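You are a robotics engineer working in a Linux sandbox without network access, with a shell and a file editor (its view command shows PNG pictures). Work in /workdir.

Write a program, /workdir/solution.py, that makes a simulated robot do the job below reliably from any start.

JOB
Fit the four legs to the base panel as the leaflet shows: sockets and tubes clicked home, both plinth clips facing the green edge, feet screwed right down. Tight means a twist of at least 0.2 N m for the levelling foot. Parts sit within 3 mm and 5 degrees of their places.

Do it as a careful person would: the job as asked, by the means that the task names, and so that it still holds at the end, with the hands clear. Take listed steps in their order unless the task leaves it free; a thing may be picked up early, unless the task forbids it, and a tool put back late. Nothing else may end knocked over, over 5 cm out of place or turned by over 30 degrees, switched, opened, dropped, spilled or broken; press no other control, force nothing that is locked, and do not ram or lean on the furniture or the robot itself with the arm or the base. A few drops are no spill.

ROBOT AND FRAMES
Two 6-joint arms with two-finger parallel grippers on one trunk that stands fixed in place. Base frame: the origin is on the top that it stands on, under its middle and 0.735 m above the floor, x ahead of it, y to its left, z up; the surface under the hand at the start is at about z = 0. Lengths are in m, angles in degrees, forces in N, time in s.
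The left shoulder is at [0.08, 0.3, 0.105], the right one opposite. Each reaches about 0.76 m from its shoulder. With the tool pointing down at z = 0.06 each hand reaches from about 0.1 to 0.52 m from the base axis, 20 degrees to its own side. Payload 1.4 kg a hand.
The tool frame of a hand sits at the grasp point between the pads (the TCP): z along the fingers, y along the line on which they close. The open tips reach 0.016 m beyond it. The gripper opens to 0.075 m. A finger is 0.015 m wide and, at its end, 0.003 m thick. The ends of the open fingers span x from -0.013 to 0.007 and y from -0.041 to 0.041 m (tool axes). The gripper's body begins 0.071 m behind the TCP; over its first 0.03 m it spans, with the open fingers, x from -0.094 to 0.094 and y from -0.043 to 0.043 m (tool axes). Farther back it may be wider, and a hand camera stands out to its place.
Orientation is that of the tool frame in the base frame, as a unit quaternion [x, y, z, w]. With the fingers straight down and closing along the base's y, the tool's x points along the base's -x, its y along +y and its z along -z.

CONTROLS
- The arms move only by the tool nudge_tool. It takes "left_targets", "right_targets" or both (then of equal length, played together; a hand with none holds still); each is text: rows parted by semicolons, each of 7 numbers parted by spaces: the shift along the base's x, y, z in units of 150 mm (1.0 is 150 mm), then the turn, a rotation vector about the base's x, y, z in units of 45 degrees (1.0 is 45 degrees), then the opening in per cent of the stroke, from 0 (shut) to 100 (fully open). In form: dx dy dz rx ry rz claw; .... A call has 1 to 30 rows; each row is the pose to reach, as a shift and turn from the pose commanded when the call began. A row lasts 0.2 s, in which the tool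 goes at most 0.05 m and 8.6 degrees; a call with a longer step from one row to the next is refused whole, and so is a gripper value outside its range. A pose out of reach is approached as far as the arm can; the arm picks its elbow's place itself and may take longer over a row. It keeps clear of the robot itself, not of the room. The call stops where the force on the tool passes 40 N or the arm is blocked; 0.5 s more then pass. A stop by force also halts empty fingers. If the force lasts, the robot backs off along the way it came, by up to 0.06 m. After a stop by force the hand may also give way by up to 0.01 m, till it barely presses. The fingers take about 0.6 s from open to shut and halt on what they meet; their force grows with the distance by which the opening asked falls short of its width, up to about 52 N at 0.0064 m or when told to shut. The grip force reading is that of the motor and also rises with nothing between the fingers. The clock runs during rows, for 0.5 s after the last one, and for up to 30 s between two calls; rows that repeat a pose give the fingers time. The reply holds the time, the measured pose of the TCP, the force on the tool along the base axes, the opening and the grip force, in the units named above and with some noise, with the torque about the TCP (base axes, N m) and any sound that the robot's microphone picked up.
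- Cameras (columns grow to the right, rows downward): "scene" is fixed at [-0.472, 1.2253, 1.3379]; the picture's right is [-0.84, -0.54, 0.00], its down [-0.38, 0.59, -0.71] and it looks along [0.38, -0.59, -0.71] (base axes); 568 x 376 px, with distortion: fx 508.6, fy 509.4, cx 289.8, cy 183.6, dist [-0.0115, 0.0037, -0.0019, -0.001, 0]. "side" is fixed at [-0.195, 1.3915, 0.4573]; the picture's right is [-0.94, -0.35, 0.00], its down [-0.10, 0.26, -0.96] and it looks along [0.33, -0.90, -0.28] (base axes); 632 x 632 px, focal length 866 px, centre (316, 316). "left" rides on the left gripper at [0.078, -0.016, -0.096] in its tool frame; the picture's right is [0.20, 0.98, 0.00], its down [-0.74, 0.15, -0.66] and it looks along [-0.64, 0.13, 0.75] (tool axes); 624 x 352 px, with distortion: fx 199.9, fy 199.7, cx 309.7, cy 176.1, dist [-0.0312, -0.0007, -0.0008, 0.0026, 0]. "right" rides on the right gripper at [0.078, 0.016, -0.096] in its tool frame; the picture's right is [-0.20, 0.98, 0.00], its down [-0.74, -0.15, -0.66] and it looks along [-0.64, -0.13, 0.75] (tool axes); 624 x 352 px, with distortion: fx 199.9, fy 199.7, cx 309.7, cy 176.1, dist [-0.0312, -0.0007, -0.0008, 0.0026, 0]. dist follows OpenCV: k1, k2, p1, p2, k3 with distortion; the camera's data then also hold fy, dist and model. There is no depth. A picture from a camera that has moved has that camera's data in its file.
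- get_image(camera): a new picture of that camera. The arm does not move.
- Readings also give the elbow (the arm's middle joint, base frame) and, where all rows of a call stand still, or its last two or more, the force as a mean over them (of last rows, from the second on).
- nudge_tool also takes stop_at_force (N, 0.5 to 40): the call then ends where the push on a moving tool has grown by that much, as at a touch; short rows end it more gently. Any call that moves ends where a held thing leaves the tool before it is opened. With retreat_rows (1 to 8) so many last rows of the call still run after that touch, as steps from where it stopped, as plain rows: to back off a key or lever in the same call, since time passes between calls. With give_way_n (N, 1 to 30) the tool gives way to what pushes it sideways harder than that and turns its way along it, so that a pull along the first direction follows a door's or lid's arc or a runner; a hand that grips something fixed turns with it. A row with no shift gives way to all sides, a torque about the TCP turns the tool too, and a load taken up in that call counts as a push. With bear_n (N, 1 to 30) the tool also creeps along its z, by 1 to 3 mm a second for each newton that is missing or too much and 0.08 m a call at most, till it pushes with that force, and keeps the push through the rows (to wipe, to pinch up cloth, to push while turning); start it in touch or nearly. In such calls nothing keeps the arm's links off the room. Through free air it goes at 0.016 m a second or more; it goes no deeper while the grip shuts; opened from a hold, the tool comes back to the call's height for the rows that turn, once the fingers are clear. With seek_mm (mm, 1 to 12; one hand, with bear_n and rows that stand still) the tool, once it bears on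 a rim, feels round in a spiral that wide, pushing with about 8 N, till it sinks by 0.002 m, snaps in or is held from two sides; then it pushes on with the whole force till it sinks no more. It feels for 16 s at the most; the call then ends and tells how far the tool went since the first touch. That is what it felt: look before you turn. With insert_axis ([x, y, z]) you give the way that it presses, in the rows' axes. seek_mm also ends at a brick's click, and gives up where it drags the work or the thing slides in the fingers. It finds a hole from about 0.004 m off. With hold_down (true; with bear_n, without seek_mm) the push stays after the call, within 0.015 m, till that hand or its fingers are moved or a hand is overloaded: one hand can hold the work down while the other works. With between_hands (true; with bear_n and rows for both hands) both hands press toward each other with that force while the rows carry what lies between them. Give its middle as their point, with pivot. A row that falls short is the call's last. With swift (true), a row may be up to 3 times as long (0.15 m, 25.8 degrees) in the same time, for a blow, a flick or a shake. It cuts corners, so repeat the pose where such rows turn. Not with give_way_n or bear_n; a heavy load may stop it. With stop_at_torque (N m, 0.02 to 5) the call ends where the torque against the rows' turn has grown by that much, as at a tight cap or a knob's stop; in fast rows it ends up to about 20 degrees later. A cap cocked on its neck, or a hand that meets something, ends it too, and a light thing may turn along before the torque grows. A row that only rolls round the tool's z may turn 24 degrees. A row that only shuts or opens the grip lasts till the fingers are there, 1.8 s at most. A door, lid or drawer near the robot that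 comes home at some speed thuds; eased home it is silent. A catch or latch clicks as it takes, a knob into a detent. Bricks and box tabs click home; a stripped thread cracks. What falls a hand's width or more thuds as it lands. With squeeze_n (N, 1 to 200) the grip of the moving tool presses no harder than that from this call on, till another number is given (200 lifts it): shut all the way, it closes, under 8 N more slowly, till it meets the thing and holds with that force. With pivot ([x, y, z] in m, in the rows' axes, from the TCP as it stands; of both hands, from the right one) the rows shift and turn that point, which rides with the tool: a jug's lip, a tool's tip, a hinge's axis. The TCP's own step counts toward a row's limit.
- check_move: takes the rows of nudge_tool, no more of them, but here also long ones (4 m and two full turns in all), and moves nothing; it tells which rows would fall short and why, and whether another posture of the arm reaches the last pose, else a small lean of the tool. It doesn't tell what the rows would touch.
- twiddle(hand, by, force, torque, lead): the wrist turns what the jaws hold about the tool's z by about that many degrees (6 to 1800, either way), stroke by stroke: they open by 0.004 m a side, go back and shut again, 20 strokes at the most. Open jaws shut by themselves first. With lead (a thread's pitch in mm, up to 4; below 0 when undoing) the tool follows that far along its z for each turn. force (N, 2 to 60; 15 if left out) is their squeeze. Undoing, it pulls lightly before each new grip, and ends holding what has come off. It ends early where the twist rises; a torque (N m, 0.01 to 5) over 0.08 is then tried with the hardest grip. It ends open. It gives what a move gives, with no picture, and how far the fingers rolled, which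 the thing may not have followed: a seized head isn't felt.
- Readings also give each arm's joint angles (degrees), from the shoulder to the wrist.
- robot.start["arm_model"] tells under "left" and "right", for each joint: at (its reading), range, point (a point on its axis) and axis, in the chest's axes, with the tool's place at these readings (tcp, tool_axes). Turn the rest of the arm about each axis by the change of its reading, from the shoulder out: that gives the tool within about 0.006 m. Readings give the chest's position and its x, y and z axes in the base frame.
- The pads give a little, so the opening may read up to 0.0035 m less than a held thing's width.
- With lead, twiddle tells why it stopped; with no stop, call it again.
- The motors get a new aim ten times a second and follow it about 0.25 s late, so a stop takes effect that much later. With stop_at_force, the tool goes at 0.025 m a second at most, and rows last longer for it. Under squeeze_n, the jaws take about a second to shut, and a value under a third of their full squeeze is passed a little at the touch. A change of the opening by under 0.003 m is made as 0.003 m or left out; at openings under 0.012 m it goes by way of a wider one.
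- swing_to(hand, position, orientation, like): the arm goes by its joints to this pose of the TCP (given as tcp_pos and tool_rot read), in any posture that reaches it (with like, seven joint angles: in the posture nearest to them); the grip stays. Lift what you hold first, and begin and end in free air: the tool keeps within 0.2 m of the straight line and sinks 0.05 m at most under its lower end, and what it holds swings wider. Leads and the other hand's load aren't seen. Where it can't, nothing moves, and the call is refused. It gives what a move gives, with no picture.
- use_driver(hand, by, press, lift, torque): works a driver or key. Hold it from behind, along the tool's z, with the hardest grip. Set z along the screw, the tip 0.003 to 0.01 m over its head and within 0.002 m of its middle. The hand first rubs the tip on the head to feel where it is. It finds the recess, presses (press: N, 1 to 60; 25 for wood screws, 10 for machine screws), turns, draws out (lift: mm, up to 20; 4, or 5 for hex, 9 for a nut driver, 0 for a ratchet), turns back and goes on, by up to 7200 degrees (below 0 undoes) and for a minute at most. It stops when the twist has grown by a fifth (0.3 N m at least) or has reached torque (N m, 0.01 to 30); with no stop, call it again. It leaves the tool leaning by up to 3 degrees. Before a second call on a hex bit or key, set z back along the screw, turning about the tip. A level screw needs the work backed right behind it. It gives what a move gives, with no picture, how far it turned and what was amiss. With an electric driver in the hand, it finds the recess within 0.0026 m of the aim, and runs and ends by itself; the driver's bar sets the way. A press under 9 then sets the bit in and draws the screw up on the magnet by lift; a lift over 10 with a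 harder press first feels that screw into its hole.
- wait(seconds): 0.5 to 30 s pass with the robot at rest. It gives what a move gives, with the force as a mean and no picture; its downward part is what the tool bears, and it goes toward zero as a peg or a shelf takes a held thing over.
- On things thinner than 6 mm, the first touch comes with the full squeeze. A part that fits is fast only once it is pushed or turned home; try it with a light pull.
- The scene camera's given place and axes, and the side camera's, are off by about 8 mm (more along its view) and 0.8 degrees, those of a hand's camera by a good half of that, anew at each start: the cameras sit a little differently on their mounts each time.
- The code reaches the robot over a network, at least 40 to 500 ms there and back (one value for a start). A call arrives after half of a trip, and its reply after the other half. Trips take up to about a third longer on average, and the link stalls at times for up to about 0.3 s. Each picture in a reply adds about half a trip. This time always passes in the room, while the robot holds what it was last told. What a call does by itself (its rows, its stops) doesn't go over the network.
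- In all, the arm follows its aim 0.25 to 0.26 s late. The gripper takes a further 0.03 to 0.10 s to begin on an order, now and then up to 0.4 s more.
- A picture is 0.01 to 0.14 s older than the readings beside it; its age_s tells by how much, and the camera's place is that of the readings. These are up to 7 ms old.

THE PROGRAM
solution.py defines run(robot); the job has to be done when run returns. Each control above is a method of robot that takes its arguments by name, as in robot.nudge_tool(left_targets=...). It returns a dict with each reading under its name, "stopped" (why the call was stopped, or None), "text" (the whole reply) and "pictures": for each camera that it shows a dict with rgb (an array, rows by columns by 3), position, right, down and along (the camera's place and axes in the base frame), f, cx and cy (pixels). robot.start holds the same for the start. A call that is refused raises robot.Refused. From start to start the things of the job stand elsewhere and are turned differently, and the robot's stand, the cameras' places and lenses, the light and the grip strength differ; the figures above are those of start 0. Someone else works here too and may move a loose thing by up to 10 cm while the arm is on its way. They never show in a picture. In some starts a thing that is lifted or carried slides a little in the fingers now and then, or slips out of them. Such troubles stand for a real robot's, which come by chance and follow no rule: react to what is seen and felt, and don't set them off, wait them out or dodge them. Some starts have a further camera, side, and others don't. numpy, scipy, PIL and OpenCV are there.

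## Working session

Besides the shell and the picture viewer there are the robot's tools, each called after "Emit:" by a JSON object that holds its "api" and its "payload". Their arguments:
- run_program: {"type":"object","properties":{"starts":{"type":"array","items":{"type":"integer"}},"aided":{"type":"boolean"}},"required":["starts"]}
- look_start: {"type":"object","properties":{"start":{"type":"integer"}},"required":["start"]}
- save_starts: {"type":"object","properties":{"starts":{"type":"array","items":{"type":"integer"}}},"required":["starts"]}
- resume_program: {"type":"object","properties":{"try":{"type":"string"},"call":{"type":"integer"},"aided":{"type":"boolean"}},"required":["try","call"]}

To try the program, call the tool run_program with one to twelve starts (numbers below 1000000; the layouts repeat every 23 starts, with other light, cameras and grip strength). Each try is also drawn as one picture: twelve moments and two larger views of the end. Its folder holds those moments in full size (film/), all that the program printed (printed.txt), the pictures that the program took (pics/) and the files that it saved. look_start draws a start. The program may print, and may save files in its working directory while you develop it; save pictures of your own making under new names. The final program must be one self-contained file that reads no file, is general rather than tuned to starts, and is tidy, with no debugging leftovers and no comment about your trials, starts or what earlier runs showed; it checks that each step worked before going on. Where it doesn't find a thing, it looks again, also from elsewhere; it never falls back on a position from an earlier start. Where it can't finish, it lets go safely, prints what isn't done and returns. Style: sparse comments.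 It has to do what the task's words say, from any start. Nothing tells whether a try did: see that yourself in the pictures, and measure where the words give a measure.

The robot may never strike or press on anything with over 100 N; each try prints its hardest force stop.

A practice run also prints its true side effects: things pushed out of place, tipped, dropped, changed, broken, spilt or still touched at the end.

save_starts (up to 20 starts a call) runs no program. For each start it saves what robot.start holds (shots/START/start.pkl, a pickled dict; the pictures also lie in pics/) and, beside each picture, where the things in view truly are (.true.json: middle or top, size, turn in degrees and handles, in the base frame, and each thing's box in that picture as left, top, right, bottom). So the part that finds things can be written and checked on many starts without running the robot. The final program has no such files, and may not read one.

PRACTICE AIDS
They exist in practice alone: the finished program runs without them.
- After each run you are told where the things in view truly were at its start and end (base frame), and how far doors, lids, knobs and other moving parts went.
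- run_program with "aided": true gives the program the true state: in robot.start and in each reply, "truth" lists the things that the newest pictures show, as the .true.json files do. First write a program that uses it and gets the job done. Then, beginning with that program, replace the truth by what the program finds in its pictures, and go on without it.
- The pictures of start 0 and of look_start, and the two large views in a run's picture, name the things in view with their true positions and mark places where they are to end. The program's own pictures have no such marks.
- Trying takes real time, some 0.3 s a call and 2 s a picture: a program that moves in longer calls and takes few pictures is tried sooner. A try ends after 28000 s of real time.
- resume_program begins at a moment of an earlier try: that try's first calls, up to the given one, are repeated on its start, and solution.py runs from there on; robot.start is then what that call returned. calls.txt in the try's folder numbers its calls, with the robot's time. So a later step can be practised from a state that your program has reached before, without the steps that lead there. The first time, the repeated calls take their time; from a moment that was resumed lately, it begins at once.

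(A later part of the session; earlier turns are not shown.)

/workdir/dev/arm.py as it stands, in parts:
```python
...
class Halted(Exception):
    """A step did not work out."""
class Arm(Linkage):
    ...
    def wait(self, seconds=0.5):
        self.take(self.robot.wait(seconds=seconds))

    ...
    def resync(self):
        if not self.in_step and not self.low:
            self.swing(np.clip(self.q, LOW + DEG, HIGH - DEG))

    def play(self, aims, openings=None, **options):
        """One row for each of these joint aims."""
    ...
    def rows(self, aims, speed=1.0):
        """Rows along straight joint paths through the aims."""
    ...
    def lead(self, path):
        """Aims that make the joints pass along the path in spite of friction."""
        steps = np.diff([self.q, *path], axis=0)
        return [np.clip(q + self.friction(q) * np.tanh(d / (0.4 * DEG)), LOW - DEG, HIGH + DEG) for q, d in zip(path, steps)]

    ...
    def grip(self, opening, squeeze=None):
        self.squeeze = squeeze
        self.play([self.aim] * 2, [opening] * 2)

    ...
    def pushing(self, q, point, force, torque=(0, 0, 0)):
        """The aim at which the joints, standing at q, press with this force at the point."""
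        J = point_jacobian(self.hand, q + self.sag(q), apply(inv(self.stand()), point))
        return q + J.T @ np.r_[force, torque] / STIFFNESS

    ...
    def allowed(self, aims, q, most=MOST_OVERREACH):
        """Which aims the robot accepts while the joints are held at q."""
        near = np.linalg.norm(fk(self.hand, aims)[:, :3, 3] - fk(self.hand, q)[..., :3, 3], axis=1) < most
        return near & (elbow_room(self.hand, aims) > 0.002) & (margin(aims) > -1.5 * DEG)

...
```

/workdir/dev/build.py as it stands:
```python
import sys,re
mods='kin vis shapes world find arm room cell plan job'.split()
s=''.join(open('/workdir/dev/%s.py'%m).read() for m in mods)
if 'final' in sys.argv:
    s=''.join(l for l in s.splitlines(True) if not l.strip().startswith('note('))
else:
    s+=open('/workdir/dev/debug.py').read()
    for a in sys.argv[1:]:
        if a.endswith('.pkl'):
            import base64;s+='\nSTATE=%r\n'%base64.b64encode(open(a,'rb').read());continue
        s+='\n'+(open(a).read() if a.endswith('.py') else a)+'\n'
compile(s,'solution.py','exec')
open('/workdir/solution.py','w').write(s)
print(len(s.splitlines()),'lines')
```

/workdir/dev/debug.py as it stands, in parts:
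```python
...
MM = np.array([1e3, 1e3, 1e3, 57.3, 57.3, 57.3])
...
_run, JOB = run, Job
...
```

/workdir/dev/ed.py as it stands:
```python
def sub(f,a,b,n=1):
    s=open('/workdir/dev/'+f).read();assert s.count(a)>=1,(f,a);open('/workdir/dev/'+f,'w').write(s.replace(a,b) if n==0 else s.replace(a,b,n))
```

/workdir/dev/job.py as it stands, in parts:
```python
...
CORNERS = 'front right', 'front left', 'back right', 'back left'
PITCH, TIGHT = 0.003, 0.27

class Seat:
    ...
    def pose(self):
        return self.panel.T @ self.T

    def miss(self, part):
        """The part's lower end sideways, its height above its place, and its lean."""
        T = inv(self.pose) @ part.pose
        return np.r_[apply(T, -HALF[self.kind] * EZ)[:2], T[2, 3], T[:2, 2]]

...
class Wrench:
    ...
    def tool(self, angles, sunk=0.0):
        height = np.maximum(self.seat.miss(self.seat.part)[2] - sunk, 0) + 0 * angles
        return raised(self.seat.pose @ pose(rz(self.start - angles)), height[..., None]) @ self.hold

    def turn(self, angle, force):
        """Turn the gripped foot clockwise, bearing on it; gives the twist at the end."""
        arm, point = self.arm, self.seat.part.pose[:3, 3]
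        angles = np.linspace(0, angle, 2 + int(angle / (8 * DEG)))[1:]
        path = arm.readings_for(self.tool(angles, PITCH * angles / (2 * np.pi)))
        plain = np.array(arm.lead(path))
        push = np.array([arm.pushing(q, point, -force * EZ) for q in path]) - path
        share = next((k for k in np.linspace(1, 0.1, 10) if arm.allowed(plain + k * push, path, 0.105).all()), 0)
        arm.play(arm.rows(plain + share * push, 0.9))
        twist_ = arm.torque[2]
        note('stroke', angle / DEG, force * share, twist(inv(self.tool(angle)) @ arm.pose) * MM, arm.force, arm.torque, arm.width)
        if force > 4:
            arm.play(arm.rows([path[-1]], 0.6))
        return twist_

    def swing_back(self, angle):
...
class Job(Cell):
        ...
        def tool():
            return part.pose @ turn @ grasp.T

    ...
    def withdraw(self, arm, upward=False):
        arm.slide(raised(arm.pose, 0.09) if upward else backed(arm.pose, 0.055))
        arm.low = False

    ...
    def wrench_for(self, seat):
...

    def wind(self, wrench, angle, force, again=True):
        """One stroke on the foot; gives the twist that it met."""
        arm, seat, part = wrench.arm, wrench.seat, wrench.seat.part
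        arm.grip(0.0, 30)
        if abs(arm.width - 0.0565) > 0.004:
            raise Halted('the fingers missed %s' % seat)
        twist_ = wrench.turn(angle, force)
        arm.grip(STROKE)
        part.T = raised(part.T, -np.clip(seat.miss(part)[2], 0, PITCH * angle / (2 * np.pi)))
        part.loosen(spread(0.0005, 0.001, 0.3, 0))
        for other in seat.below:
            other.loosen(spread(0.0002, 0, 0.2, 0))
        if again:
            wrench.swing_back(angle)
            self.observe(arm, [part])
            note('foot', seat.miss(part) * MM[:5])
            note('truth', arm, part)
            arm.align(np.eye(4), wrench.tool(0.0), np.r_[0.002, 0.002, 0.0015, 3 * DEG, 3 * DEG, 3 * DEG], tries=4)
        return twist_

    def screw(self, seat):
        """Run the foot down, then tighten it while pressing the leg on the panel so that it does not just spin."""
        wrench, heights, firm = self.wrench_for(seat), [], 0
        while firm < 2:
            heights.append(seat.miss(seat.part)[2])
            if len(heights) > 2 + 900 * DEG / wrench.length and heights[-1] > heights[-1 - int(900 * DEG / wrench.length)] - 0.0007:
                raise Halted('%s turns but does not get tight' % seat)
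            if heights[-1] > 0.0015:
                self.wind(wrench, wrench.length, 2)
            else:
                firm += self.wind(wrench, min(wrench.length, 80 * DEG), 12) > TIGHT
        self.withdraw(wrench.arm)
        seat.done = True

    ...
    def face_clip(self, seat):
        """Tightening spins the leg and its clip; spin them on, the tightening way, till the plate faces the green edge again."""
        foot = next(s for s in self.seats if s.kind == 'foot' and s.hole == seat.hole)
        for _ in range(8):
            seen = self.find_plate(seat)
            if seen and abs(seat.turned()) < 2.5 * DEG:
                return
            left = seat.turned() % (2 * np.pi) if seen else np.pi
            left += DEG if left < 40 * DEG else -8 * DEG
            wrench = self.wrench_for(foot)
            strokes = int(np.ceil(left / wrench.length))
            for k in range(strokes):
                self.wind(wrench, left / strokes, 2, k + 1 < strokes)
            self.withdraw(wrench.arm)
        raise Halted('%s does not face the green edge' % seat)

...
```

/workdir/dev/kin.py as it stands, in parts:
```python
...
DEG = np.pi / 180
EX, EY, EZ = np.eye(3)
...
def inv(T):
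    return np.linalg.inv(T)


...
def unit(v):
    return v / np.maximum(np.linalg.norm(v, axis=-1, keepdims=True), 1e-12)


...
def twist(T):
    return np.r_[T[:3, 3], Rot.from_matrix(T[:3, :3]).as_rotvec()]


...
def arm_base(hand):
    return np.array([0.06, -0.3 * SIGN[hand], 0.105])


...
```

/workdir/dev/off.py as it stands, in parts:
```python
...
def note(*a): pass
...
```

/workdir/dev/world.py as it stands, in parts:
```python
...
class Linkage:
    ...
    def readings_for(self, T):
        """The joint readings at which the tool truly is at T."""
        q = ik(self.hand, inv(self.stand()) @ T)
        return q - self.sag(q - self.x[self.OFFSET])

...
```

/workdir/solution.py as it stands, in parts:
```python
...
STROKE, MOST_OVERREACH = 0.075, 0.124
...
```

```bash
cd /workdir/dev; python3 - <<'E'
from ed import sub
sub('job.py','PITCH, TIGHT = 0.003, 0.27','PITCH, BOTTOMED, TIGHT = 0.003, 0.17, 0.3')
sub('job.py','''    def turn(self, angle, force):
        """Turn the gripped foot clockwise, bearing on it; gives the twist at the end."""
        arm, point = self.arm, self.seat.part.pose[:3, 3]
        angles = np.linspace(0, angle, 2 + int(angle / (8 * DEG)))[1:]
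        path = arm.readings_for(self.tool(angles, PITCH * angles / (2 * np.pi)))
        plain = np.array(arm.lead(path))
        push = np.array([arm.pushing(q, point, -force * EZ) for q in path]) - path
        share = next((k for k in np.linspace(1, 0.1, 10) if arm.allowed(plain + k * push, path, 0.105).all()), 0)
        arm.play(arm.rows(plain + share * push, 0.9))
        twist_ = arm.torque[2]
        note('stroke', angle / DEG, force * share, twist(inv(self.tool(angle)) @ arm.pose) * MM, arm.force, arm.torque, arm.width)
        if force > 4:
            arm.play(arm.rows([path[-1]], 0.6))
        return twist_
''','''    def turn(self, angle, down, aside=0.0):
        """Turn the gripped foot clockwise, bearing on it with these forces; gives the twist at the end."""
        arm, point = self.arm, self.seat.part.pose[:3, 3]
        angles = np.linspace(0, angle, 2 + int(angle / (8 * DEG)))[1:]
        path = arm.readings_for(self.tool(angles, PITCH * angles / (2 * np.pi)))
        plain = np.array(arm.lead(path))
        force = aside * unit((point - arm_base(arm.hand)) * [1, 1, 0]) - down * EZ
        push = np.array([arm.pushing(q, point, force) for q in path]) - path
        share = next((k for k in np.linspace(1, 0.1, 10) if arm.allowed(plain + k * push, path, 0.11).all()), 0)
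        arm.play(arm.rows(plain + share * push, 0.9))
        twists = [arm.torque[2]]
        note('stroke', angle / DEG, down * share, aside, twist(inv(self.tool(angle)) @ arm.pose) * MM, arm.force, arm.torque, arm.width)
        if down > 4:
            for _ in range(3 * (twists[0] > BOTTOMED)):
                arm.wait()
                twists.append(arm.torque[2])
            note('twists', np.array(twists))
            arm.play(arm.rows([path[-1]], 0.6))
        return np.mean(twists)
''')
sub('job.py','''    def wind(self, wrench, angle, force, again=True):''','''    def wind(self, wrench, angle, down=2, aside=0, again=True):''')
sub('job.py','''        arm.grip(0.0, 30)
        if abs''','''        arm.grip(0.0, 200 if down > 4 else 30)
        if abs''')
sub('job.py','twist_ = wrench.turn(angle, force)','twist_ = wrench.turn(angle, down, aside)')
sub('job.py','''        wrench, heights, firm = self.wrench_for(seat), [], 0
        while firm < 2:
            heights.append(seat.miss(seat.part)[2])
            if len(heights) > 2 + 900 * DEG / wrench.length and heights[-1] > heights[-1 - int(900 * DEG / wrench.length)] - 0.0007:
                raise Halted('%s turns but does not get tight' % seat)
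            if heights[-1] > 0.0015:
                self.wind(wrench, wrench.length, 2)
            else:
                firm += self.wind(wrench, min(wrench.length, 80 * DEG), 12) > TIGHT
''','''        wrench, heights, twists = self.wrench_for(seat), [], []
        while sum(t > TIGHT for t in twists) < 1 or sum(t > BOTTOMED for t in twists) < 2:
            heights.append(seat.miss(seat.part)[2])
            if len(heights) > 2 + 900 * DEG / wrench.length and heights[-1] > heights[-1 - int(900 * DEG / wrench.length)] - 0.0007:
                raise Halted('%s turns but does not get tight' % seat)
            if heights[-1] > 0.0012:
                self.wind(wrench, wrench.length)
            else:
                spins = sum(t > BOTTOMED for t in twists)
                twists.append(self.wind(wrench, min(wrench.length, (50 if spins else 80) * DEG), 22, np.clip(3 * (spins - 1), 0, 7)))
        note('tight', seat.hole, np.array(twists))
''')
sub('job.py','self.wind(wrench, left / strokes, 2, k + 1 < strokes)','self.wind(wrench, left / strokes, again=k + 1 < strokes)')
sub('job.py','np.r_[0.002, 0.002, 0.0015, 3 * DEG, 3 * DEG, 3 * DEG], tries=4)\n        return twist_','np.r_[0.0025, 0.0025, 0.002, 3 * DEG, 3 * DEG, 3 * DEG], tries=4)\n        return twist_')
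E
cat > /workdir/tmp/ladder.py <<'E'
_work = JOB.work


def ladder(self):
    _work(self)
    seat = self.seats[-1]
    note('checkpoint', self)
    for down, thr in ((2, 0.15), (2, 0.22), (22, 0.22), (22, 0.28), (22, 0.34)):
        w = self.wrench_for(seat)
        arm, point = w.arm, seat.part.pose[:3, 3]
        arm.grip(0.0, 200)
        angles = np.linspace(0, min(w.length, 40 * DEG), 9)
        path = arm.readings_for(w.tool(angles))
        plain = np.array(arm.lead(path))
        push = np.array([arm.pushing(q, point, -down * EZ) for q in path]) - path
        share = next((k for k in np.linspace(1, 0.1, 10) if arm.allowed(plain + k * push, path, 0.11).all()), 0)
        aims = plain + share * push
        arm.play(arm.rows(aims[:1], 0.6) + [aims[0]])
        t0 = arm.torque[2]
        try:
            arm.play(arm.rows(aims[1:], 0.9), stop_at_torque=thr)
            why = None
        except Halted as e:
            why = e
        ts = [arm.torque[2]]
        for _ in range(3):
            arm.wait()
            ts.append(arm.torque[2])
        note('ladder', down * share, thr, why, t0, np.array(ts), twist(inv(w.tool(0.0)) @ arm.pose)[5] / DEG)
        if not why:
            arm.play(arm.rows([path[-1]], 0.6))
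        else:
            arm.aim = aims[min(8, 1 + int(abs(twist(inv(w.tool(0.0)) @ arm.pose)[5]) / angles[1]))]
            arm.play(arm.rows([arm.q], 0.6))
        arm.grip(STROKE)
        self.withdraw(arm)
        arm.resync()


JOB.work = ladder
E
grep -n "def run" -A3 job.py | head; python3 build.py /workdir/tmp/ladder.py; for k in tube socket; do OMP_NUM_THREADS=1 timeout 500 python3 t13.py $k 0 0 1 4 8 10 14 18 22 2>&1 | tail -20 | cut -c1-200; done
```

```text
480:def run(robot):
481-    job = Job(robot)
482-    for stage in (job.work, job.wind_up):
483-        try:
2054 lines
0  | l60 3+1 | l15 0+0 | r-45 0+2 | r-90 2+R12 8s
0  | l20 0+0 | l10 0+0 | r-45 41+7 | l10 0+0 8s
```

```bash
cd /workdir/dev; cat t13.py; cat off.py
```

```text
from off import *
exec(open('debug.py').read().split('def note')[0]); exec('def freeze'+open('debug.py').read().split('def freeze')[1])
kind=sys.argv[1]
for s in (map(int,sys.argv[3].split(',')) if len(sys.argv)>3 else range(23)):
    job=scene(s,int(sys.argv[2]) if len(sys.argv)>2 else 0);out=''
    job.litter=cv2.distanceTransform((np.abs(job.on_panel(GRID)).max(0)>.155).astype(np.uint8),cv2.DIST_L2,5)*CELL
    order=list(COUNT)
    job.parts=[p for p in job.parts if order.index(p.kind)>=order.index(kind)]
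    holes=list(HOLES[kind])
    seats=[Seat(job.panel,kind,h) for h in holes]
    for k in order[:order.index(kind)]:
        for h in ([0,1] if k=='clip' else range(4)):
            p=job.add(k,Seat(job.panel,k,h).pose);p.attach(job.panel)
            if h in holes: seats[holes.index(h)].below.append(p)
    t0=time.time()
    while seats and any(p.kind==kind and p.parent is None for p in job.parts):
        try: p,a,g=job.choose(seats)
        except Halted as e: out+=' XXXX %s'%[p.T[:2,3] for p in job.parts if p.kind==kind and p.parent is None];break
        c=pick_costs(job,a,p,g).min();d=seat_costs(job,a,p,g,seats[0]).min()
        out+=' | %s%d %.0f+%s'%(a.hand[0],g.tilt,c,'%.0f'%d if job.rests is None or d<job.rests[1].min() else 'R%.0f'%job.rests[1].min())
        p.T=seats.pop(0).T;p.parent=job.panel
    print(s,out,'%.0fs'%(time.time()-t0))

import sys,json,glob,time,pickle
for f in 'kin vis shapes world find arm room cell plan job'.split(): exec(compile(open('/workdir/dev/%s.py'%f).read(),'/workdir/dev/%s.py'%f,'exec'))
np.set_printoptions(linewidth=220,suppress=True,precision=2)
def note(*a): pass
KIND={'leg socket':'socket','leg tube':'tube','levelling foot':'foot','plinth clip':'clip'}
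PANEL={**{s:(.365,.065) for s in (3,7,9,13,17,18,22)},14:(.365,-.035),2:(.315,.115)}
def things(s):
    T=[]
    for f in sorted(glob.glob(f'/workdir/shots/{s}/pics/*.true.json')):
        for t in json.load(open(f))['things']:
            if t['name'] in KIND and not any(u['name']==t['name'] and u['centre']==t['centre'] for u in T): T.append(t)
    return T
class R: start=pickle.load(open('/workdir/shots/0/start.pkl','rb'))
def scene(s,seed=0):
    job=Job(R);rng=np.random.default_rng(seed);job.floor=0
    job.panel=Thing('panel',shift([*PANEL.get(s,(.365,.165)),.018]));job.belief.join(job.panel,spread(.001,.001,.1,.1))
    for t in things(s):
        k=KIND[t['name']];c=np.array(t['centre']);yaw=t['yaw']*DEG
        if k=='socket': yaw=rng.uniform(0,6.3) if seed or s not in (0,8,10) else {0:-167,8:160,10:177}[s]*DEG
        Rm=rz(yaw)@ry(t['tilt']*DEG)
        if k=='clip': Rm=rz(yaw-np.pi/2);c=c-0.007*Rm[:,0]
        job.add(k,pose(Rm,c))
    for a in job.arms: a.q=mirrored(a,PARKED)
    return job
def state(run,n):
    src=open('/workdir/dev/debug.py').read()
    exec(src.split('def note')[0]+'def freeze'+src.split('def freeze')[1].split('class Tap')[0]+'\nJOB=Job\nnp.set_printoptions(precision=3)',globals())
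    a,b=run.split('_')
    return thaw(open('/workdir/runs/%03d_start%s/state%04d.pkl'%(int(a),b,n),'rb').read(),R)
```

```bash
cd /workdir/dev; export OMP_NUM_THREADS=1 OPENBLAS_NUM_THREADS=1; nohup python3 t13.py tube > /tmp/t13_tube.txt 2>&1 &
```

```text
(no output)
```

Emit:
{"api": "run_program", "payload": {"starts": [0,1,2,3,4,5,8,10,12,14,18,22], "aided": true}}

```text
start 0: the program ran to its end; ended at 624 s after 480 calls; force stops 0; side effects: none; picture: runs/021_start0/film.png
truly, at the start (base frame, m): plinth clip middle [0.351, 0.487, 0.009], turned -33.0 degrees; plinth clip middle [0.627, -0.196, 0.009], turned 88.0 degrees; leg socket middle [0.166, 0.35, 0.022], turned 145.0 degrees; leg tube middle [0.216, 0.5, 0.054], turned -90.0 degrees; levelling foot middle [0.465, 0.459, 0.021], turned -166.0 degrees; leg socket middle [0.297, -0.042, 0.028], turned -81.0 degrees; leg tube middle [0.158, -0.148, 0.017], turned -139.0 degrees; levelling foot middle [0.428, -0.16, 0.021], turned 67.0 degrees; leg socket middle [0.312, 0.351, 0.028], turned -87.0 degrees; leg tube middle [0.281, 0.477, 0.017], turned -89.0 degrees; levelling foot middle [0.307, 0.617, 0.021], turned 45.0 degrees; leg socket middle [0.388, -0.028, 0.028], turned -81.0 degrees; leg tube middle [0.342, -0.229, 0.017], turned 179.0 degrees; levelling foot middle [0.15, -0.044, 0.021], turned 121.0 degrees; face plate middle [0.44, -0.375, 0.022], turned -90.0 degrees; plate rest middle [0.36, -0.375, 0.009], turned -90.0 degrees
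truly, at the end (base frame, m): plinth clip middle [0.351, 0.487, 0.009], turned -33.0 degrees; plinth clip middle [0.627, -0.196, 0.009], turned 88.0 degrees; leg socket middle [0.455, 0.08, 0.028], turned -56.0 degrees; leg tube middle [0.216, 0.5, 0.054], turned -90.0 degrees; levelling foot middle [0.465, 0.459, 0.021], turned -166.0 degrees; leg socket middle [0.274, 0.25, 0.031], turned -116.0 degrees; leg tube middle [0.158, -0.148, 0.017], turned -139.0 degrees; levelling foot middle [0.428, -0.16, 0.021], turned 67.0 degrees; leg socket middle [0.455, 0.25, 0.028], turned -112.0 degrees; leg tube middle [0.281, 0.477, 0.017], turned -89.0 degrees; levelling foot middle [0.307, 0.617, 0.021], turned 45.0 degrees; leg socket middle [0.275, 0.08, 0.028], turned -56.0 degrees; leg tube middle [0.342, -0.229, 0.017], turned 179.0 degrees; levelling foot middle [0.15, -0.044, 0.021], turned 121.0 degrees; grid yoke middle [0.235, -0.375, 0.022], turned -90.0 degrees; socket block middle [0.266, 0.349, 0.009], turned -87.0 degrees
Stopped: gave up on the front left socket
Not done: the front left socket, the back right tube, the back left tube, the front right tube, the front left tube, the front right clip, the front left clip, the front right foot, the front left foot, the back right foot, the back left foot

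start 1: the program ran to its end; ended at 3644 s after 2547 calls; force stops 0; side effects: none; picture: runs/021_start1/film.png
truly, at the start (base frame, m): plinth clip middle [0.394, 0.508, 0.009], turned 115.0 degrees; plinth clip middle [0.574, -0.153, 0.009], turned 131.0 degrees; leg socket middle [0.153, 0.336, 0.022], turned -83.0 degrees; leg tube middle [0.151, 0.47, 0.017], turned -66.0 degrees; levelling foot middle [0.481, 0.347, 0.021], turned -159.0 degrees; leg socket middle [0.086, 0.061, 0.022], turned 82.0 degrees; leg tube middle [0.168, -0.192, 0.017], turned -10.0 degrees; levelling foot middle [0.407, -0.252, 0.021], turned -100.0 degrees; leg socket middle [0.391, 0.391, 0.028], turned -90.0 degrees; leg tube middle [0.302, 0.499, 0.017], turned -66.0 degrees; levelling foot middle [0.619, 0.436, 0.021], turned 129.0 degrees; leg socket middle [0.282, -0.132, 0.022], turned 89.0 degrees; leg tube middle [0.395, -0.138, 0.017], turned -151.0 degrees; levelling foot middle [0.568, -0.238, 0.021], turned -97.0 degrees; face plate middle [0.44, -0.375, 0.022], turned -90.0 degrees; plate rest middle [0.36, -0.375, 0.009], turned -90.0 degrees
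truly, at the end (base frame, m): plinth clip middle [0.269, 0.251, 0.059], turned -92.0 degrees; plinth clip middle [0.268, 0.081, 0.059], turned -91.0 degrees; leg socket middle [0.276, 0.251, 0.028], turned -58.0 degrees; leg tube middle [0.456, 0.249, 0.077], turned 105.0 degrees; levelling foot middle [0.276, 0.251, 0.122], turned -122.0 degrees; leg socket middle [0.454, 0.079, 0.028], turned -58.0 degrees; leg tube middle [0.454, 0.079, 0.077], turned -132.0 degrees; levelling foot middle [0.274, 0.081, 0.122], turned 19.0 degrees; leg socket middle [0.456, 0.249, 0.028], turned -120.0 degrees; leg tube middle [0.276, 0.251, 0.077], turned 119.0 degrees; levelling foot middle [0.619, 0.436, 0.021], turned 129.0 degrees; leg socket middle [0.274, 0.081, 0.028], turned 107.0 degrees; leg tube middle [0.274, 0.081, 0.077], turned -54.0 degrees; levelling foot middle [0.454, 0.08, 0.122], turned 58.0 degrees; grid yoke middle [0.235, -0.375, 0.022], turned -90.0 degrees; long green tile middle [0.14, 0.754, 0.009], turned 0.0 degrees
Stopped: gave up on the back right foot
Not done: the back right foot, the back left foot

start 2: the program ran to its end; ended at 2305 s after 1445 calls; force stops 0; side effects: none; picture: runs/021_start2/film.png
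truly, at the start (base frame, m): plinth clip middle [0.411, 0.32, 0.009], turned 180.0 degrees; plinth clip middle [0.451, -0.159, 0.009], turned -134.0 degrees; leg socket middle [0.101, 0.655, 0.022], turned -150.0 degrees; leg tube middle [0.247, 0.506, 0.017], turned -81.0 degrees; levelling foot middle [0.417, 0.542, 0.021], turned -34.0 degrees; leg socket middle [0.227, -0.071, 0.028], turned -99.0 degrees; leg tube middle [0.084, -0.113, 0.017], turned 32.0 degrees; levelling foot middle [0.492, -0.282, 0.021], turned 171.0 degrees; leg socket middle [0.344, 0.352, 0.022], turned -75.0 degrees; leg tube middle [0.329, 0.525, 0.017], turned -46.0 degrees; levelling foot middle [0.537, 0.547, 0.021], turned 10.0 degrees; leg socket middle [0.377, -0.078, 0.022], turned 95.0 degrees; leg tube middle [0.173, -0.238, 0.017], turned 44.0 degrees; levelling foot middle [0.334, -0.218, 0.021], turned 31.0 degrees; face plate middle [0.39, -0.425, 0.022], turned -90.0 degrees; socket block middle [0.242, 0.307, 0.009], turned -84.0 degrees
truly, at the end (base frame, m): plinth clip middle [0.218, 0.201, 0.059], turned -90.0 degrees; plinth clip middle [0.222, 0.037, 0.059], turned -156.0 degrees; leg socket middle [0.406, 0.2, 0.028], turned 163.0 degrees; leg tube middle [0.406, 0.2, 0.077], turned 84.0 degrees; levelling foot middle [0.417, 0.542, 0.021], turned -34.0 degrees; leg socket middle [0.405, 0.03, 0.028], turned -101.0 degrees; leg tube middle [0.405, 0.03, 0.077], turned -75.0 degrees; levelling foot middle [0.225, 0.031, 0.122], turned -139.0 degrees; leg socket middle [0.226, 0.201, 0.028], turned -176.0 degrees; leg tube middle [0.225, 0.031, 0.077], turned -12.0 degrees; levelling foot middle [0.537, 0.547, 0.021], turned 10.0 degrees; leg socket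 middle [0.225, 0.031, 0.028], turned 24.0 degrees; leg tube middle [0.226, 0.201, 0.077], turned -170.0 degrees; levelling foot middle [0.334, -0.218, 0.021], turned 31.0 degrees; grid yoke middle [0.185, -0.425, 0.022], turned -90.0 degrees; long green tile middle [0.09, 0.705, 0.009], turned 0.0 degrees
Stopped: gave up on the front right foot
Not done: the front right foot, the front left foot, the back right foot, the back left foot

start 3: the program ran to its end; ended at 2452 s after 1485 calls; force stops 0; side effects: none; picture: runs/021_start3/film.png
truly, at the start (base frame, m): plinth clip middle [0.389, 0.453, 0.009], turned -23.0 degrees; plinth clip middle [0.529, -0.314, 0.009], turned 160.0 degrees; leg socket middle [0.141, 0.195, 0.022], turned 0.0 degrees; leg tube middle [0.218, 0.447, 0.017], turned -133.0 degrees; levelling foot middle [0.556, 0.361, 0.021], turned -87.0 degrees; leg socket middle [0.128, -0.126, 0.022], turned -27.0 degrees; leg tube middle [0.23, -0.34, 0.017], turned -93.0 degrees; levelling foot middle [0.459, -0.194, 0.021], turned 78.0 degrees; leg socket middle [0.412, 0.276, 0.028], turned -94.0 degrees; leg tube middle [0.352, 0.367, 0.017], turned 3.0 degrees; levelling foot middle [0.665, 0.381, 0.021], turned 33.0 degrees; leg socket middle [0.334, -0.21, 0.022], turned -101.0 degrees; leg tube middle [0.418, -0.301, 0.017], turned -92.0 degrees; levelling foot middle [0.542, -0.217, 0.021], turned 96.0 degrees; square cream tile middle [0.249, 0.654, 0.009], turned 0.0 degrees; long green tile middle [0.14, 0.654, 0.009], turned 0.0 degrees
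truly, at the end (base frame, m): plinth clip middle [0.269, 0.151, 0.059], turned -90.0 degrees; plinth clip middle [0.281, -0.018, 0.059], turned 99.0 degrees; leg socket middle [0.276, 0.151, 0.028], turned -16.0 degrees; leg tube middle [0.276, 0.151, 0.077], turned 72.0 degrees; levelling foot middle [0.556, 0.361, 0.021], turned -87.0 degrees; leg socket middle [0.275, -0.019, 0.028], turned 93.0 degrees; leg tube middle [0.275, -0.019, 0.077], turned 9.0 degrees; levelling foot middle [0.275, -0.02, 0.122], turned 11.0 degrees; leg socket middle [0.456, 0.15, 0.028], turned -100.0 degrees; leg tube middle [0.456, 0.15, 0.077], turned 93.0 degrees; levelling foot middle [0.665, 0.381, 0.021], turned 33.0 degrees; leg socket middle [0.455, -0.02, 0.028], turned -123.0 degrees; leg tube middle [0.455, -0.02, 0.077], turned -97.0 degrees; levelling foot middle [0.542, -0.217, 0.021], turned 96.0 degrees; long green tile middle [0.14, 0.654, 0.009], turned 0.0 degrees; grid yoke middle [0.235, -0.475, 0.022], turned -90.0 degrees
Stopped: gave up on the front right foot
Not done: the front right foot, the front left foot, the back right foot, the back left foot

start 4: the program ran to its end; ended at 856 s after 602 calls; force stops 0; side effects: none; picture: runs/021_start4/film.png
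truly, at the start (base frame, m): plinth clip middle [0.602, 0.44, 0.009], turned 82.0 degrees; plinth clip middle [0.458, -0.167, 0.009], turned 20.0 degrees; leg socket middle [0.227, 0.351, 0.022], turned -28.0 degrees; leg tube middle [0.244, 0.535, 0.017], turned -169.0 degrees; levelling foot middle [0.579, 0.569, 0.021], turned 139.0 degrees; leg socket middle [0.104, 0.011, 0.022], turned 102.0 degrees; leg tube middle [0.19, -0.174, 0.017], turned 129.0 degrees; levelling foot middle [0.449, -0.06, 0.021], turned -143.0 degrees; leg socket middle [0.376, 0.373, 0.028], turned -82.0 degrees; leg tube middle [0.371, 0.444, 0.017], turned 180.0 degrees; levelling foot middle [0.39, 0.54, 0.021], turned -23.0 degrees; leg socket middle [0.346, -0.107, 0.022], turned 19.0 degrees; leg tube middle [0.355, -0.224, 0.017], turned 118.0 degrees; levelling foot middle [0.569, -0.12, 0.021], turned -31.0 degrees; face plate middle [0.44, -0.375, 0.022], turned -90.0 degrees; plate rest middle [0.36, -0.375, 0.009], turned -90.0 degrees
truly, at the end (base frame, m): plinth clip middle [0.268, 0.08, 0.059], turned -90.0 degrees; plinth clip middle [0.359, 0.167, 0.027], turned -89.0 degrees; leg socket middle [0.275, 0.25, 0.028], turned -91.0 degrees; leg tube middle [0.455, 0.08, 0.077], turned -131.0 degrees; levelling foot middle [0.579, 0.569, 0.021], turned 139.0 degrees; leg socket middle [0.455, 0.08, 0.028], turned 158.0 degrees; leg tube middle [0.455, 0.25, 0.077], turned 97.0 degrees; levelling foot middle [0.449, -0.06, 0.021], turned -143.0 degrees; leg socket middle [0.455, 0.25, 0.028], turned -101.0 degrees; leg tube middle [0.274, 0.08, 0.077], turned 62.0 degrees; levelling foot middle [0.39, 0.54, 0.021], turned -23.0 degrees; leg socket middle [0.275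, 0.08, 0.028], turned -17.0 degrees; leg tube middle [0.275, 0.25, 0.077], turned -137.0 degrees; levelling foot middle [0.569, -0.12, 0.021], turned -31.0 degrees; grid yoke middle [0.235, -0.375, 0.022], turned -90.0 degrees; long green tile middle [0.14, 0.754, 0.009], turned 0.0 degrees
Stopped: gave up on the front left clip
Not done: the front left clip, the front right foot, the front left foot, the back right foot, the back left foot

start 5: the program ran to its end; ended at 1021 s after 730 calls; force stops 0; side effects: lg clip2 is still touched; picture: runs/021_start5/film.png
truly, at the start (base frame, m): plinth clip middle [0.444, 0.475, 0.009], turned 90.0 degrees; plinth clip middle [0.569, -0.129, 0.009], turned -6.0 degrees; leg socket middle [0.175, 0.428, 0.022], turned -154.0 degrees; leg tube middle [0.303, 0.468, 0.017], turned -30.0 degrees; levelling foot middle [0.511, 0.61, 0.021], turned 72.0 degrees; leg socket middle [0.192, -0.043, 0.028], turned -94.0 degrees; leg tube middle [0.245, -0.13, 0.017], turned -42.0 degrees; levelling foot middle [0.116, -0.149, 0.021], turned -15.0 degrees; leg socket middle [0.441, 0.373, 0.022], turned 116.0 degrees; leg tube middle [0.364, 0.595, 0.017], turned -58.0 degrees; levelling foot middle [0.235, 0.568, 0.021], turned 2.0 degrees; leg socket middle [0.284, -0.049, 0.028], turned -94.0 degrees; leg tube middle [0.413, -0.188, 0.017], turned 157.0 degrees; levelling foot middle [0.43, -0.083, 0.021], turned 147.0 degrees; face plate middle [0.44, -0.375, 0.022], turned -90.0 degrees; plate rest middle [0.36, -0.375, 0.009], turned -90.0 degrees
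truly, at the end (base frame, m): plinth clip middle [0.444, 0.475, 0.009], turned 90.0 degrees; plinth clip middle [0.294, 0.081, 0.164], turned -87.0 degrees; leg socket middle [0.275, 0.251, 0.028], turned 119.0 degrees; leg tube middle [0.275, 0.251, 0.077], turned 130.0 degrees; levelling foot middle [0.511, 0.61, 0.021], turned 72.0 degrees; leg socket middle [0.454, 0.08, 0.028], turned -29.0 degrees; leg tube middle [0.454, 0.08, 0.077], turned -69.0 degrees; levelling foot middle [0.116, -0.149, 0.021], turned -15.0 degrees; leg socket middle [0.455, 0.25, 0.028], turned 100.0 degrees; leg tube middle [0.455, 0.25, 0.077], turned 118.0 degrees; levelling foot middle [0.235, 0.568, 0.021], turned 2.0 degrees; leg socket middle [0.274, 0.081, 0.028], turned -92.0 degrees; leg tube middle [0.275, 0.081, 0.077], turned -178.0 degrees; levelling foot middle [0.43, -0.083, 0.021], turned 147.0 degrees; base panel middle [0.365, 0.166, 0.009], turned -90.0 degrees; socket block middle [0.238, -0.046, 0.009], turned -94.0 degrees
Stopped: there is no room to put the clip down
Stopped: gave up on the front right clip
Not done: the front right clip, the front left clip, the front right foot, the front left foot, the back right foot, the back left foot

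start 8: the program ran to its end; ended at 2194 s after 1549 calls; force stops 0; side effects: none; picture: runs/021_start8/film.png
truly, at the start (base frame, m): plinth clip middle [0.507, 0.518, 0.009], turned -117.0 degrees; plinth clip middle [0.579, -0.142, 0.009], turned 76.0 degrees; leg socket middle [0.125, 0.391, 0.022], turned 81.0 degrees; leg tube middle [0.177, 0.568, 0.017], turned 103.0 degrees; levelling foot middle [0.46, 0.397, 0.021], turned 152.0 degrees; leg socket middle [0.205, -0.062, 0.028], turned -80.0 degrees; leg tube middle [0.234, -0.181, 0.054], turned -103.0 degrees; levelling foot middle [0.478, -0.246, 0.021], turned 71.0 degrees; leg socket middle [0.263, 0.356, 0.028], turned -104.0 degrees; leg tube middle [0.365, 0.459, 0.017], turned -90.0 degrees; levelling foot middle [0.413, 0.596, 0.021], turned -5.0 degrees; leg socket middle [0.295, -0.047, 0.028], turned -80.0 degrees; leg tube middle [0.379, -0.194, 0.017], turned -121.0 degrees; levelling foot middle [0.435, -0.054, 0.021], turned 131.0 degrees; face plate middle [0.44, -0.375, 0.022], turned -90.0 degrees; plate rest middle [0.36, -0.375, 0.009], turned -90.0 degrees
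truly, at the end (base frame, m): plinth clip middle [0.269, 0.251, 0.059], turned -91.0 degrees; plinth clip middle [0.275, 0.075, 0.059], turned 6.0 degrees; leg socket middle [0.276, 0.251, 0.028], turned 107.0 degrees; leg tube middle [0.276, 0.251, 0.077], turned -140.0 degrees; levelling foot middle [0.46, 0.397, 0.021], turned 152.0 degrees; leg socket middle [0.454, 0.079, 0.028], turned -25.0 degrees; leg tube middle [0.456, 0.249, 0.077], turned 6.0 degrees; levelling foot middle [0.275, 0.081, 0.122], turned -104.0 degrees; leg socket middle [0.274, 0.081, 0.028], turned -68.0 degrees; leg tube middle [0.454, 0.079, 0.077], turned -149.0 degrees; levelling foot middle [0.413, 0.596, 0.021], turned -5.0 degrees; leg socket middle [0.456, 0.249, 0.028], turned -28.0 degrees; leg tube middle [0.275, 0.081, 0.077], turned -95.0 degrees; levelling foot middle [0.435, -0.054, 0.021], turned 131.0 degrees; socket block middle [0.219, 0.367, 0.009], turned -104.0 degrees; grid yoke middle [0.235, -0.375, 0.022], turned -90.0 degrees
Stopped: gave up on the front right foot
Not done: the front right foot, the front left foot, the back right foot, the back left foot

start 10: the program ran to its end; ended at 2988 s after 2028 calls; force stops 0; side effects: none; picture: runs/021_start10/film.png
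truly, at the start (base frame, m): plinth clip middle [0.416, 0.396, 0.009], turned -113.0 degrees; plinth clip middle [0.533, -0.158, 0.009], turned -71.0 degrees; leg socket middle [0.136, 0.39, 0.022], turned 161.0 degrees; leg tube middle [0.168, 0.544, 0.017], turned 117.0 degrees; levelling foot middle [0.589, 0.509, 0.021], turned -45.0 degrees; leg socket middle [0.113, 0.034, 0.022], turned 33.0 degrees; leg tube middle [0.19, -0.126, 0.017], turned -64.0 degrees; levelling foot middle [0.624, -0.2, 0.021], turned 62.0 degrees; leg socket middle [0.284, 0.372, 0.028], turned -92.0 degrees; leg tube middle [0.396, 0.515, 0.017], turned -76.0 degrees; levelling foot middle [0.277, 0.547, 0.021], turned 158.0 degrees; leg socket middle [0.419, -0.057, 0.028], turned -108.0 degrees; leg tube middle [0.319, -0.167, 0.017], turned -137.0 degrees; levelling foot middle [0.416, -0.226, 0.021], turned 63.0 degrees; face plate middle [0.44, -0.375, 0.022], turned -90.0 degrees; plate rest middle [0.36, -0.375, 0.009], turned -90.0 degrees
truly, at the end (base frame, m): plinth clip middle [0.269, 0.252, 0.059], turned -97.0 degrees; plinth clip middle [0.27, 0.083, 0.06], turned -128.0 degrees; leg socket middle [0.454, 0.079, 0.028], turned -116.0 degrees; leg tube middle [0.275, 0.251, 0.077], turned -132.0 degrees; levelling foot middle [0.589, 0.509, 0.021], turned -45.0 degrees; leg socket middle [0.456, 0.249, 0.028], turned 46.0 degrees; leg tube middle [0.454, 0.079, 0.077], turned 153.0 degrees; levelling foot middle [0.624, -0.2, 0.021], turned 62.0 degrees; leg socket middle [0.276, 0.251, 0.028], turned -122.0 degrees; leg tube middle [0.456, 0.249, 0.077], turned 118.0 degrees; levelling foot middle [0.277, 0.547, 0.021], turned 158.0 degrees; leg socket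 middle [0.275, 0.08, 0.029], turned -115.0 degrees; leg tube middle [0.275, 0.079, 0.077], turned -87.0 degrees; levelling foot middle [0.276, 0.078, 0.122], turned 94.0 degrees; grid yoke middle [0.235, -0.375, 0.022], turned -90.0 degrees; socket block middle [0.238, 0.373, 0.009], turned -92.0 degrees
Stopped: gave up on the front right foot
Not done: the front right foot, the front left foot, the back right foot, the back left foot

start 12: the program ran to its end; ended at 2297 s after 1581 calls; force stops 0; side effects: none; picture: runs/021_start12/film.png
truly, at the start (base frame, m): plinth clip middle [0.539, 0.444, 0.009], turned 131.0 degrees; plinth clip middle [0.573, -0.125, 0.009], turned -12.0 degrees; leg socket middle [0.314, 0.476, 0.022], turned -175.0 degrees; leg tube middle [0.192, 0.454, 0.017], turned 51.0 degrees; levelling foot middle [0.65, 0.546, 0.021], turned 65.0 degrees; leg socket middle [0.168, -0.061, 0.028], turned -91.0 degrees; leg tube middle [0.09, -0.108, 0.017], turned 158.0 degrees; levelling foot middle [0.238, -0.161, 0.021], turned -171.0 degrees; leg socket middle [0.425, 0.374, 0.028], turned -127.0 degrees; leg tube middle [0.304, 0.595, 0.017], turned -171.0 degrees; levelling foot middle [0.475, 0.57, 0.021], turned -22.0 degrees; leg socket middle [0.395, -0.042, 0.022], turned -160.0 degrees; leg tube middle [0.387, -0.166, 0.017], turned 113.0 degrees; levelling foot middle [0.493, -0.233, 0.021], turned -49.0 degrees; face plate middle [0.44, -0.375, 0.022], turned -90.0 degrees; plate rest middle [0.36, -0.375, 0.009], turned -90.0 degrees
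truly, at the end (base frame, m): plinth clip middle [0.269, 0.251, 0.059], turned -90.0 degrees; plinth clip middle [0.28, 0.077, 0.059], turned 53.0 degrees; leg socket middle [0.455, 0.25, 0.028], turned -157.0 degrees; leg tube middle [0.275, 0.081, 0.077], turned -29.0 degrees; levelling foot middle [0.65, 0.546, 0.021], turned 65.0 degrees; leg socket middle [0.454, 0.08, 0.028], turned -88.0 degrees; leg tube middle [0.275, 0.251, 0.077], turned -109.0 degrees; levelling foot middle [0.275, 0.082, 0.122], turned 20.0 degrees; leg socket middle [0.275, 0.251, 0.028], turned -156.0 degrees; leg tube middle [0.454, 0.08, 0.077], turned -138.0 degrees; levelling foot middle [0.475, 0.57, 0.021], turned -22.0 degrees; leg socket middle [0.274, 0.081, 0.028], turned 7.0 degrees; leg tube middle [0.455, 0.25, 0.077], turned -126.0 degrees; levelling foot middle [0.542, -0.194, 0.021], turned 129.0 degrees; grid yoke middle [0.235, -0.375, 0.022], turned -90.0 degrees; long green tile middle [0.14, 0.754, 0.009], turned 0.0 degrees
Stopped: the front right foot turns but does not get tight
Stopped: gave up on the front right foot
Not done: the front right foot, the front left foot, the back right foot, the back left foot

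start 14: the program ran to its end; ended at 2571 s after 1764 calls; force stops 0; side effects: none; picture: runs/021_start14/film.png
truly, at the start (base frame, m): plinth clip middle [0.626, 0.276, 0.009], turned -170.0 degrees; plinth clip middle [0.603, -0.284, 0.009], turned 112.0 degrees; leg socket middle [0.222, 0.164, 0.028], turned -77.0 degrees; leg tube middle [0.412, 0.281, 0.017], turned 124.0 degrees; levelling foot middle [0.215, 0.305, 0.021], turned -115.0 degrees; leg socket middle [0.115, -0.122, 0.022], turned -1.0 degrees; leg tube middle [0.203, -0.408, 0.017], turned 106.0 degrees; levelling foot middle [0.66, -0.379, 0.021], turned 43.0 degrees; leg socket middle [0.311, 0.185, 0.028], turned -77.0 degrees; leg tube middle [0.388, 0.405, 0.017], turned 146.0 degrees; levelling foot middle [0.443, 0.163, 0.021], turned 72.0 degrees; leg socket middle [0.46, -0.293, 0.028], turned -101.0 degrees; leg tube middle [0.321, -0.411, 0.017], turned 129.0 degrees; levelling foot middle [0.509, -0.391, 0.021], turned 113.0 degrees; grid yoke middle [0.235, -0.575, 0.022], turned -90.0 degrees; grid yoke middle [0.313, -0.575, 0.022], turned -90.0 degrees
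truly, at the end (base frame, m): plinth clip middle [0.269, 0.05, 0.059], turned -88.0 degrees; plinth clip middle [0.268, -0.119, 0.059], turned -90.0 degrees; leg socket middle [0.454, -0.121, 0.028], turned -12.0 degrees; leg tube middle [0.276, 0.051, 0.077], turned 62.0 degrees; levelling foot middle [0.455, -0.12, 0.122], turned -31.0 degrees; leg socket middle [0.276, 0.051, 0.028], turned 13.0 degrees; leg tube middle [0.274, -0.119, 0.077], turned -78.0 degrees; levelling foot middle [0.274, -0.119, 0.122], turned 149.0 degrees; leg socket middle [0.456, 0.05, 0.028], turned 107.0 degrees; leg tube middle [0.456, 0.051, 0.077], turned -10.0 degrees; levelling foot middle [0.456, 0.051, 0.122], turned -124.0 degrees; leg socket middle [0.274, -0.119, 0.028], turned -72.0 degrees; leg tube middle [0.455, -0.12, 0.077], turned 16.0 degrees; levelling foot middle [0.276, 0.051, 0.122], turned -134.0 degrees; long green tile middle [0.14, 0.554, 0.009], turned 0.0 degrees; long green tile middle [0.14, 0.623, 0.009], turned 0.0 degrees
All four legs are fitted.

start 18: the program ran to its end; ended at 2585 s after 1805 calls; force stops 0; side effects: none; picture: runs/021_start18/film.png
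truly, at the start (base frame, m): plinth clip middle [0.45, 0.387, 0.009], turned 101.0 degrees; plinth clip middle [0.599, -0.317, 0.009], turned -153.0 degrees; leg socket middle [0.291, 0.251, 0.022], turned -169.0 degrees; leg tube middle [0.2, 0.412, 0.017], turned -104.0 degrees; levelling foot middle [0.579, 0.446, 0.021], turned 113.0 degrees; leg socket middle [0.206, -0.127, 0.028], turned -103.0 degrees; leg tube middle [0.262, -0.309, 0.017], turned 12.0 degrees; levelling foot middle [0.492, -0.251, 0.021], turned 149.0 degrees; leg socket middle [0.448, 0.292, 0.028], turned -73.0 degrees; leg tube middle [0.331, 0.445, 0.017], turned 164.0 degrees; levelling foot middle [0.655, 0.343, 0.021], turned -177.0 degrees; leg tube middle [0.45, -0.345, 0.017], turned -179.0 degrees; levelling foot middle [0.377, -0.25, 0.021], turned 45.0 degrees; square cream tile middle [0.249, 0.654, 0.009], turned 0.0 degrees; long green tile middle [0.14, 0.654, 0.009], turned 0.0 degrees; square cream tile middle [0.319, 0.654, 0.009], turned 0.0 degrees
truly, at the end (base frame, m): plinth clip middle [0.269, 0.151, 0.059], turned -90.0 degrees; plinth clip middle [0.28, -0.021, 0.059], turned 77.0 degrees; leg socket middle [0.454, -0.02, 0.028], turned 153.0 degrees; leg tube middle [0.274, -0.02, 0.077], turned 20.0 degrees; levelling foot middle [0.579, 0.446, 0.021], turned 113.0 degrees; leg socket middle [0.276, 0.151, 0.028], turned -110.0 degrees; leg tube middle [0.276, 0.151, 0.077], turned -177.0 degrees; levelling foot middle [0.492, -0.251, 0.021], turned 149.0 degrees; leg socket middle [0.456, 0.15, 0.028], turned -93.0 degrees; leg tube middle [0.456, 0.15, 0.077], turned 90.0 degrees; levelling foot middle [0.655, 0.343, 0.021], turned -177.0 degrees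; leg socket middle [0.274, -0.019, 0.028], turned 86.0 degrees; leg tube middle [0.454, -0.02, 0.077], turned 161.0 degrees; levelling foot middle [0.274, -0.02, 0.122], turned -37.0 degrees; long green tile middle [0.14, 0.654, 0.009], turned 0.0 degrees; grid yoke middle [0.229, -0.464, 0.022], turned -103.0 degrees
Stopped: gave up on the front right foot
Not done: the front right foot, the front left foot, the back right foot, the back left foot

start 22: the program ran to its end; ended at 308 s after 197 calls; force stops 0; side effects: none; picture: runs/021_start22/film.png
truly, at the start (base frame, m): plinth clip middle [0.525, 0.4, 0.009], turned -89.0 degrees; plinth clip middle [0.558, -0.257, 0.009], turned -39.0 degrees; leg socket middle [0.144, 0.332, 0.022], turned -81.0 degrees; leg tube middle [0.265, 0.397, 0.017], turned -56.0 degrees; levelling foot middle [0.469, 0.308, 0.021], turned 101.0 degrees; leg socket middle [0.114, 0.015, 0.022], turned -99.0 degrees; leg tube middle [0.187, -0.241, 0.017], turned -114.0 degrees; levelling foot middle [0.408, -0.239, 0.021], turned -113.0 degrees; leg socket middle [0.274, 0.255, 0.028], turned -112.0 degrees; leg tube middle [0.394, 0.374, 0.017], turned 171.0 degrees; levelling foot middle [0.177, 0.457, 0.021], turned 157.0 degrees; leg socket middle [0.438, -0.133, 0.022], turned -87.0 degrees; leg tube middle [0.287, -0.291, 0.017], turned -127.0 degrees; levelling foot middle [0.462, -0.346, 0.021], turned -53.0 degrees; socket block middle [0.231, 0.272, 0.009], turned -112.0 degrees; socket block middle [0.336, -0.142, 0.009], turned -87.0 degrees
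truly, at the end (base frame, m): plinth clip middle [0.525, 0.4, 0.009], turned -89.0 degrees; plinth clip middle [0.558, -0.257, 0.009], turned -39.0 degrees; leg socket middle [0.144, 0.332, 0.022], turned -81.0 degrees; leg tube middle [0.265, 0.397, 0.017], turned -56.0 degrees; levelling foot middle [0.469, 0.308, 0.021], turned 101.0 degrees; leg socket middle [0.455, 0.15, 0.028], turned -67.0 degrees; leg tube middle [0.187, -0.241, 0.017], turned -114.0 degrees; levelling foot middle [0.408, -0.239, 0.021], turned -113.0 degrees; leg socket middle [0.274, -0.02, 0.029], turned -148.0 degrees; leg tube middle [0.394, 0.374, 0.017], turned 171.0 degrees; levelling foot middle [0.177, 0.457, 0.021], turned 157.0 degrees; leg socket middle [0.455, -0.02, 0.028], turned 14.0 degrees; leg tube middle [0.287, -0.291, 0.017], turned -127.0 degrees; levelling foot middle [0.462, -0.346, 0.021], turned -53.0 degrees; long green tile middle [0.14, 0.654, 0.009], turned 0.0 degrees; grid yoke middle [0.235, -0.475, 0.022], turned -90.0 degrees
Stopped: gave up on the front left socket
Not done: the front left socket, the back right tube, the back left tube, the front right tube, the front left tube, the front right clip, the front left clip, the front right foot, the front left foot, the back right foot, the back left foot
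```

```bash
cd /workdir/runs; for s in 14 1 2 3 8 10 12 18; do echo "== $s"; grep -E " (tight|ladder) " 021_start$s/notes.txt | cut -c1-220; grep -E "TROUBLE" 021_start$s/notes.txt | cut -d' ' -f4- | sort | uniq -c; done; cat /tmp/t13_tube.txt
```

```text
== 14
1329 #972 tight 0 [0.25 0.28 0.3 0.32]
1689 #1197 tight 1 [0.05 0.242 0.278 0.295 0.31]
2102 #1453 tight 2 [0.06 0.11 0.242 0.255 0.265 0.3 0.318]
2423 #1646 tight 3 [0.238 0.24 0.252 0.308]
2456 #1669 ladder 2 0.15 the left arm: stopped in row 3 (left hand): the torque grew by the amount asked; the commanded pose is now the measured one -0.13 [-0.21 -0.2 -0.18 -0.14] 2.433
2478 #1688 ladder 2 0.22 None 0.04 [0.2 0.17 0.15 0.15] 30.24
2497 #1705 ladder 17.6 0.22 the left arm: stopped in row 3 (left hand): the torque grew by the amount asked; the commanded pose is now the measured one 0.03 [-0.17 -0.17 -0.19 -0.14] 1.58
2532 #1737 ladder 17.6 0.28 the left arm: stopped in row 3 (left hand): the torque grew by the amount asked; the commanded pose is now the measured one -0.37 [-0.24 -0.18 -0.12 -0.13] 4.972
2561 #1760 ladder 17.6 0.34 None 0.01 [0.36 0.22 0.2 0.18] 30.64
      2 the front right foot turns but does not get tight
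== 1
1913 #1372 tight 0 [0.228 0.302]
2617 #1835 tight 1 [0.238 0.26 0.275 0.282 0.288 0.277 0.292 0.305]
      3 the back right foot turns but does not get tight
      2 the front left foot turns but does not get tight
      6 the front right foot turns but does not get tight
      4 there is no room to turn the back right foot
== 2
      1 the clip has moved
      7 the front right foot turns but does not get tight
      1 the left arm: out of reach
      1 the socket has moved
== 3
      7 the front right foot turns but does not get tight
== 8
      7 the front right foot turns but does not get tight
== 10
      7 the front right foot turns but does not get tight
      2 the right arm cannot reach there
      1 the right arm: stopped in row 4 (right hand): the arm was blocked; the commanded pose is now the measured one
      2 the tube does not go in
== 12
      6 the front right foot turns but does not get tight
      1 the right arm: stopped in row 6 (right hand): the held thing left the tool; the commanded pose is now the measured one
== 18
      7 the front right foot turns but does not get tight
      2 the tube does not go in
      1 the tube has moved
0  | l60 3+1 | l15 0+0 | r-45 0+2 | r-90 2+R12 8s
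1  | r70 1+1 | l70 2+1 | r-45 0+2 | l60 1+1 4s
2  | r70 1+1 | l-45 0+2 | l-55 4+2 | l-45 0+3 4s
3  | r60 1+1 | l-70 2+4 | r60 1+1 | l115 2+R12 7s
4  | r60 1+1 | l-45 0+2 | l-45 0+2 | l-45 0+2 4s
5  | r-45 1+2 | l70 2+1 | r60 1+1 | l70 2+2 4s
6  | l-45 0+2 | l70 4+1 | r70 2+1 | l60 1+1 4s
7  | r-55 1+2 | l-45 0+2 | r70 2+1 | l15 0+0 4s
8  | l30 0+0 | l60 1+1 | r-45 0+2 | l115 2+R12 7s
9  | r60 2+1 | l70 2+1 | r115 2+R12 | l90 2+R12 11s
10  | r-45 0+2 | l70 2+2 | r60 1+1 | l70 2+2 4s
11  | l60 1+1 | l90 2+R12 | r-45 0+2 | l115 2+R12 10s
12  | r60 1+1 | l70 2+1 | l-90 2+R12 | l-45 0+2 11s
13  | r-55 1+2 | l70 3+1 | r90 4+R12 | l70 3+2 7s
14  | r-45 0+2 | l-45 0+2 | r-45 0+2 | l-45 0+2 4s
15  | r-45 3+2 | l60 1+1 | r-125 3+R12 | l115 2+R12 15s
16  | l-45 0+2 | l-45 1+2 | r-55 4+2 | l-55 7+2 4s
17  | r70 2+1 | l-45 0+2 | r-45 0+2 | l-70 6+4 4s
18  | r-55 1+2 | l-55 1+2 | r90 2+R12 | l-45 0+2 10s
19  | r60 1+1 | l30 0+0 | l15 0+0 | l115 3+R12 9s
20  | r70 2+1 | l-45 0+2 | l115 2+R12 | l60 1+1 11s
21  | r70 2+2 | l60 1+1 | r60 1+1 | l90 2+R12 25s
22  | r-45 0+2 | l70 3+1 | r-125 5+R12 | l-45 0+2 34s
```

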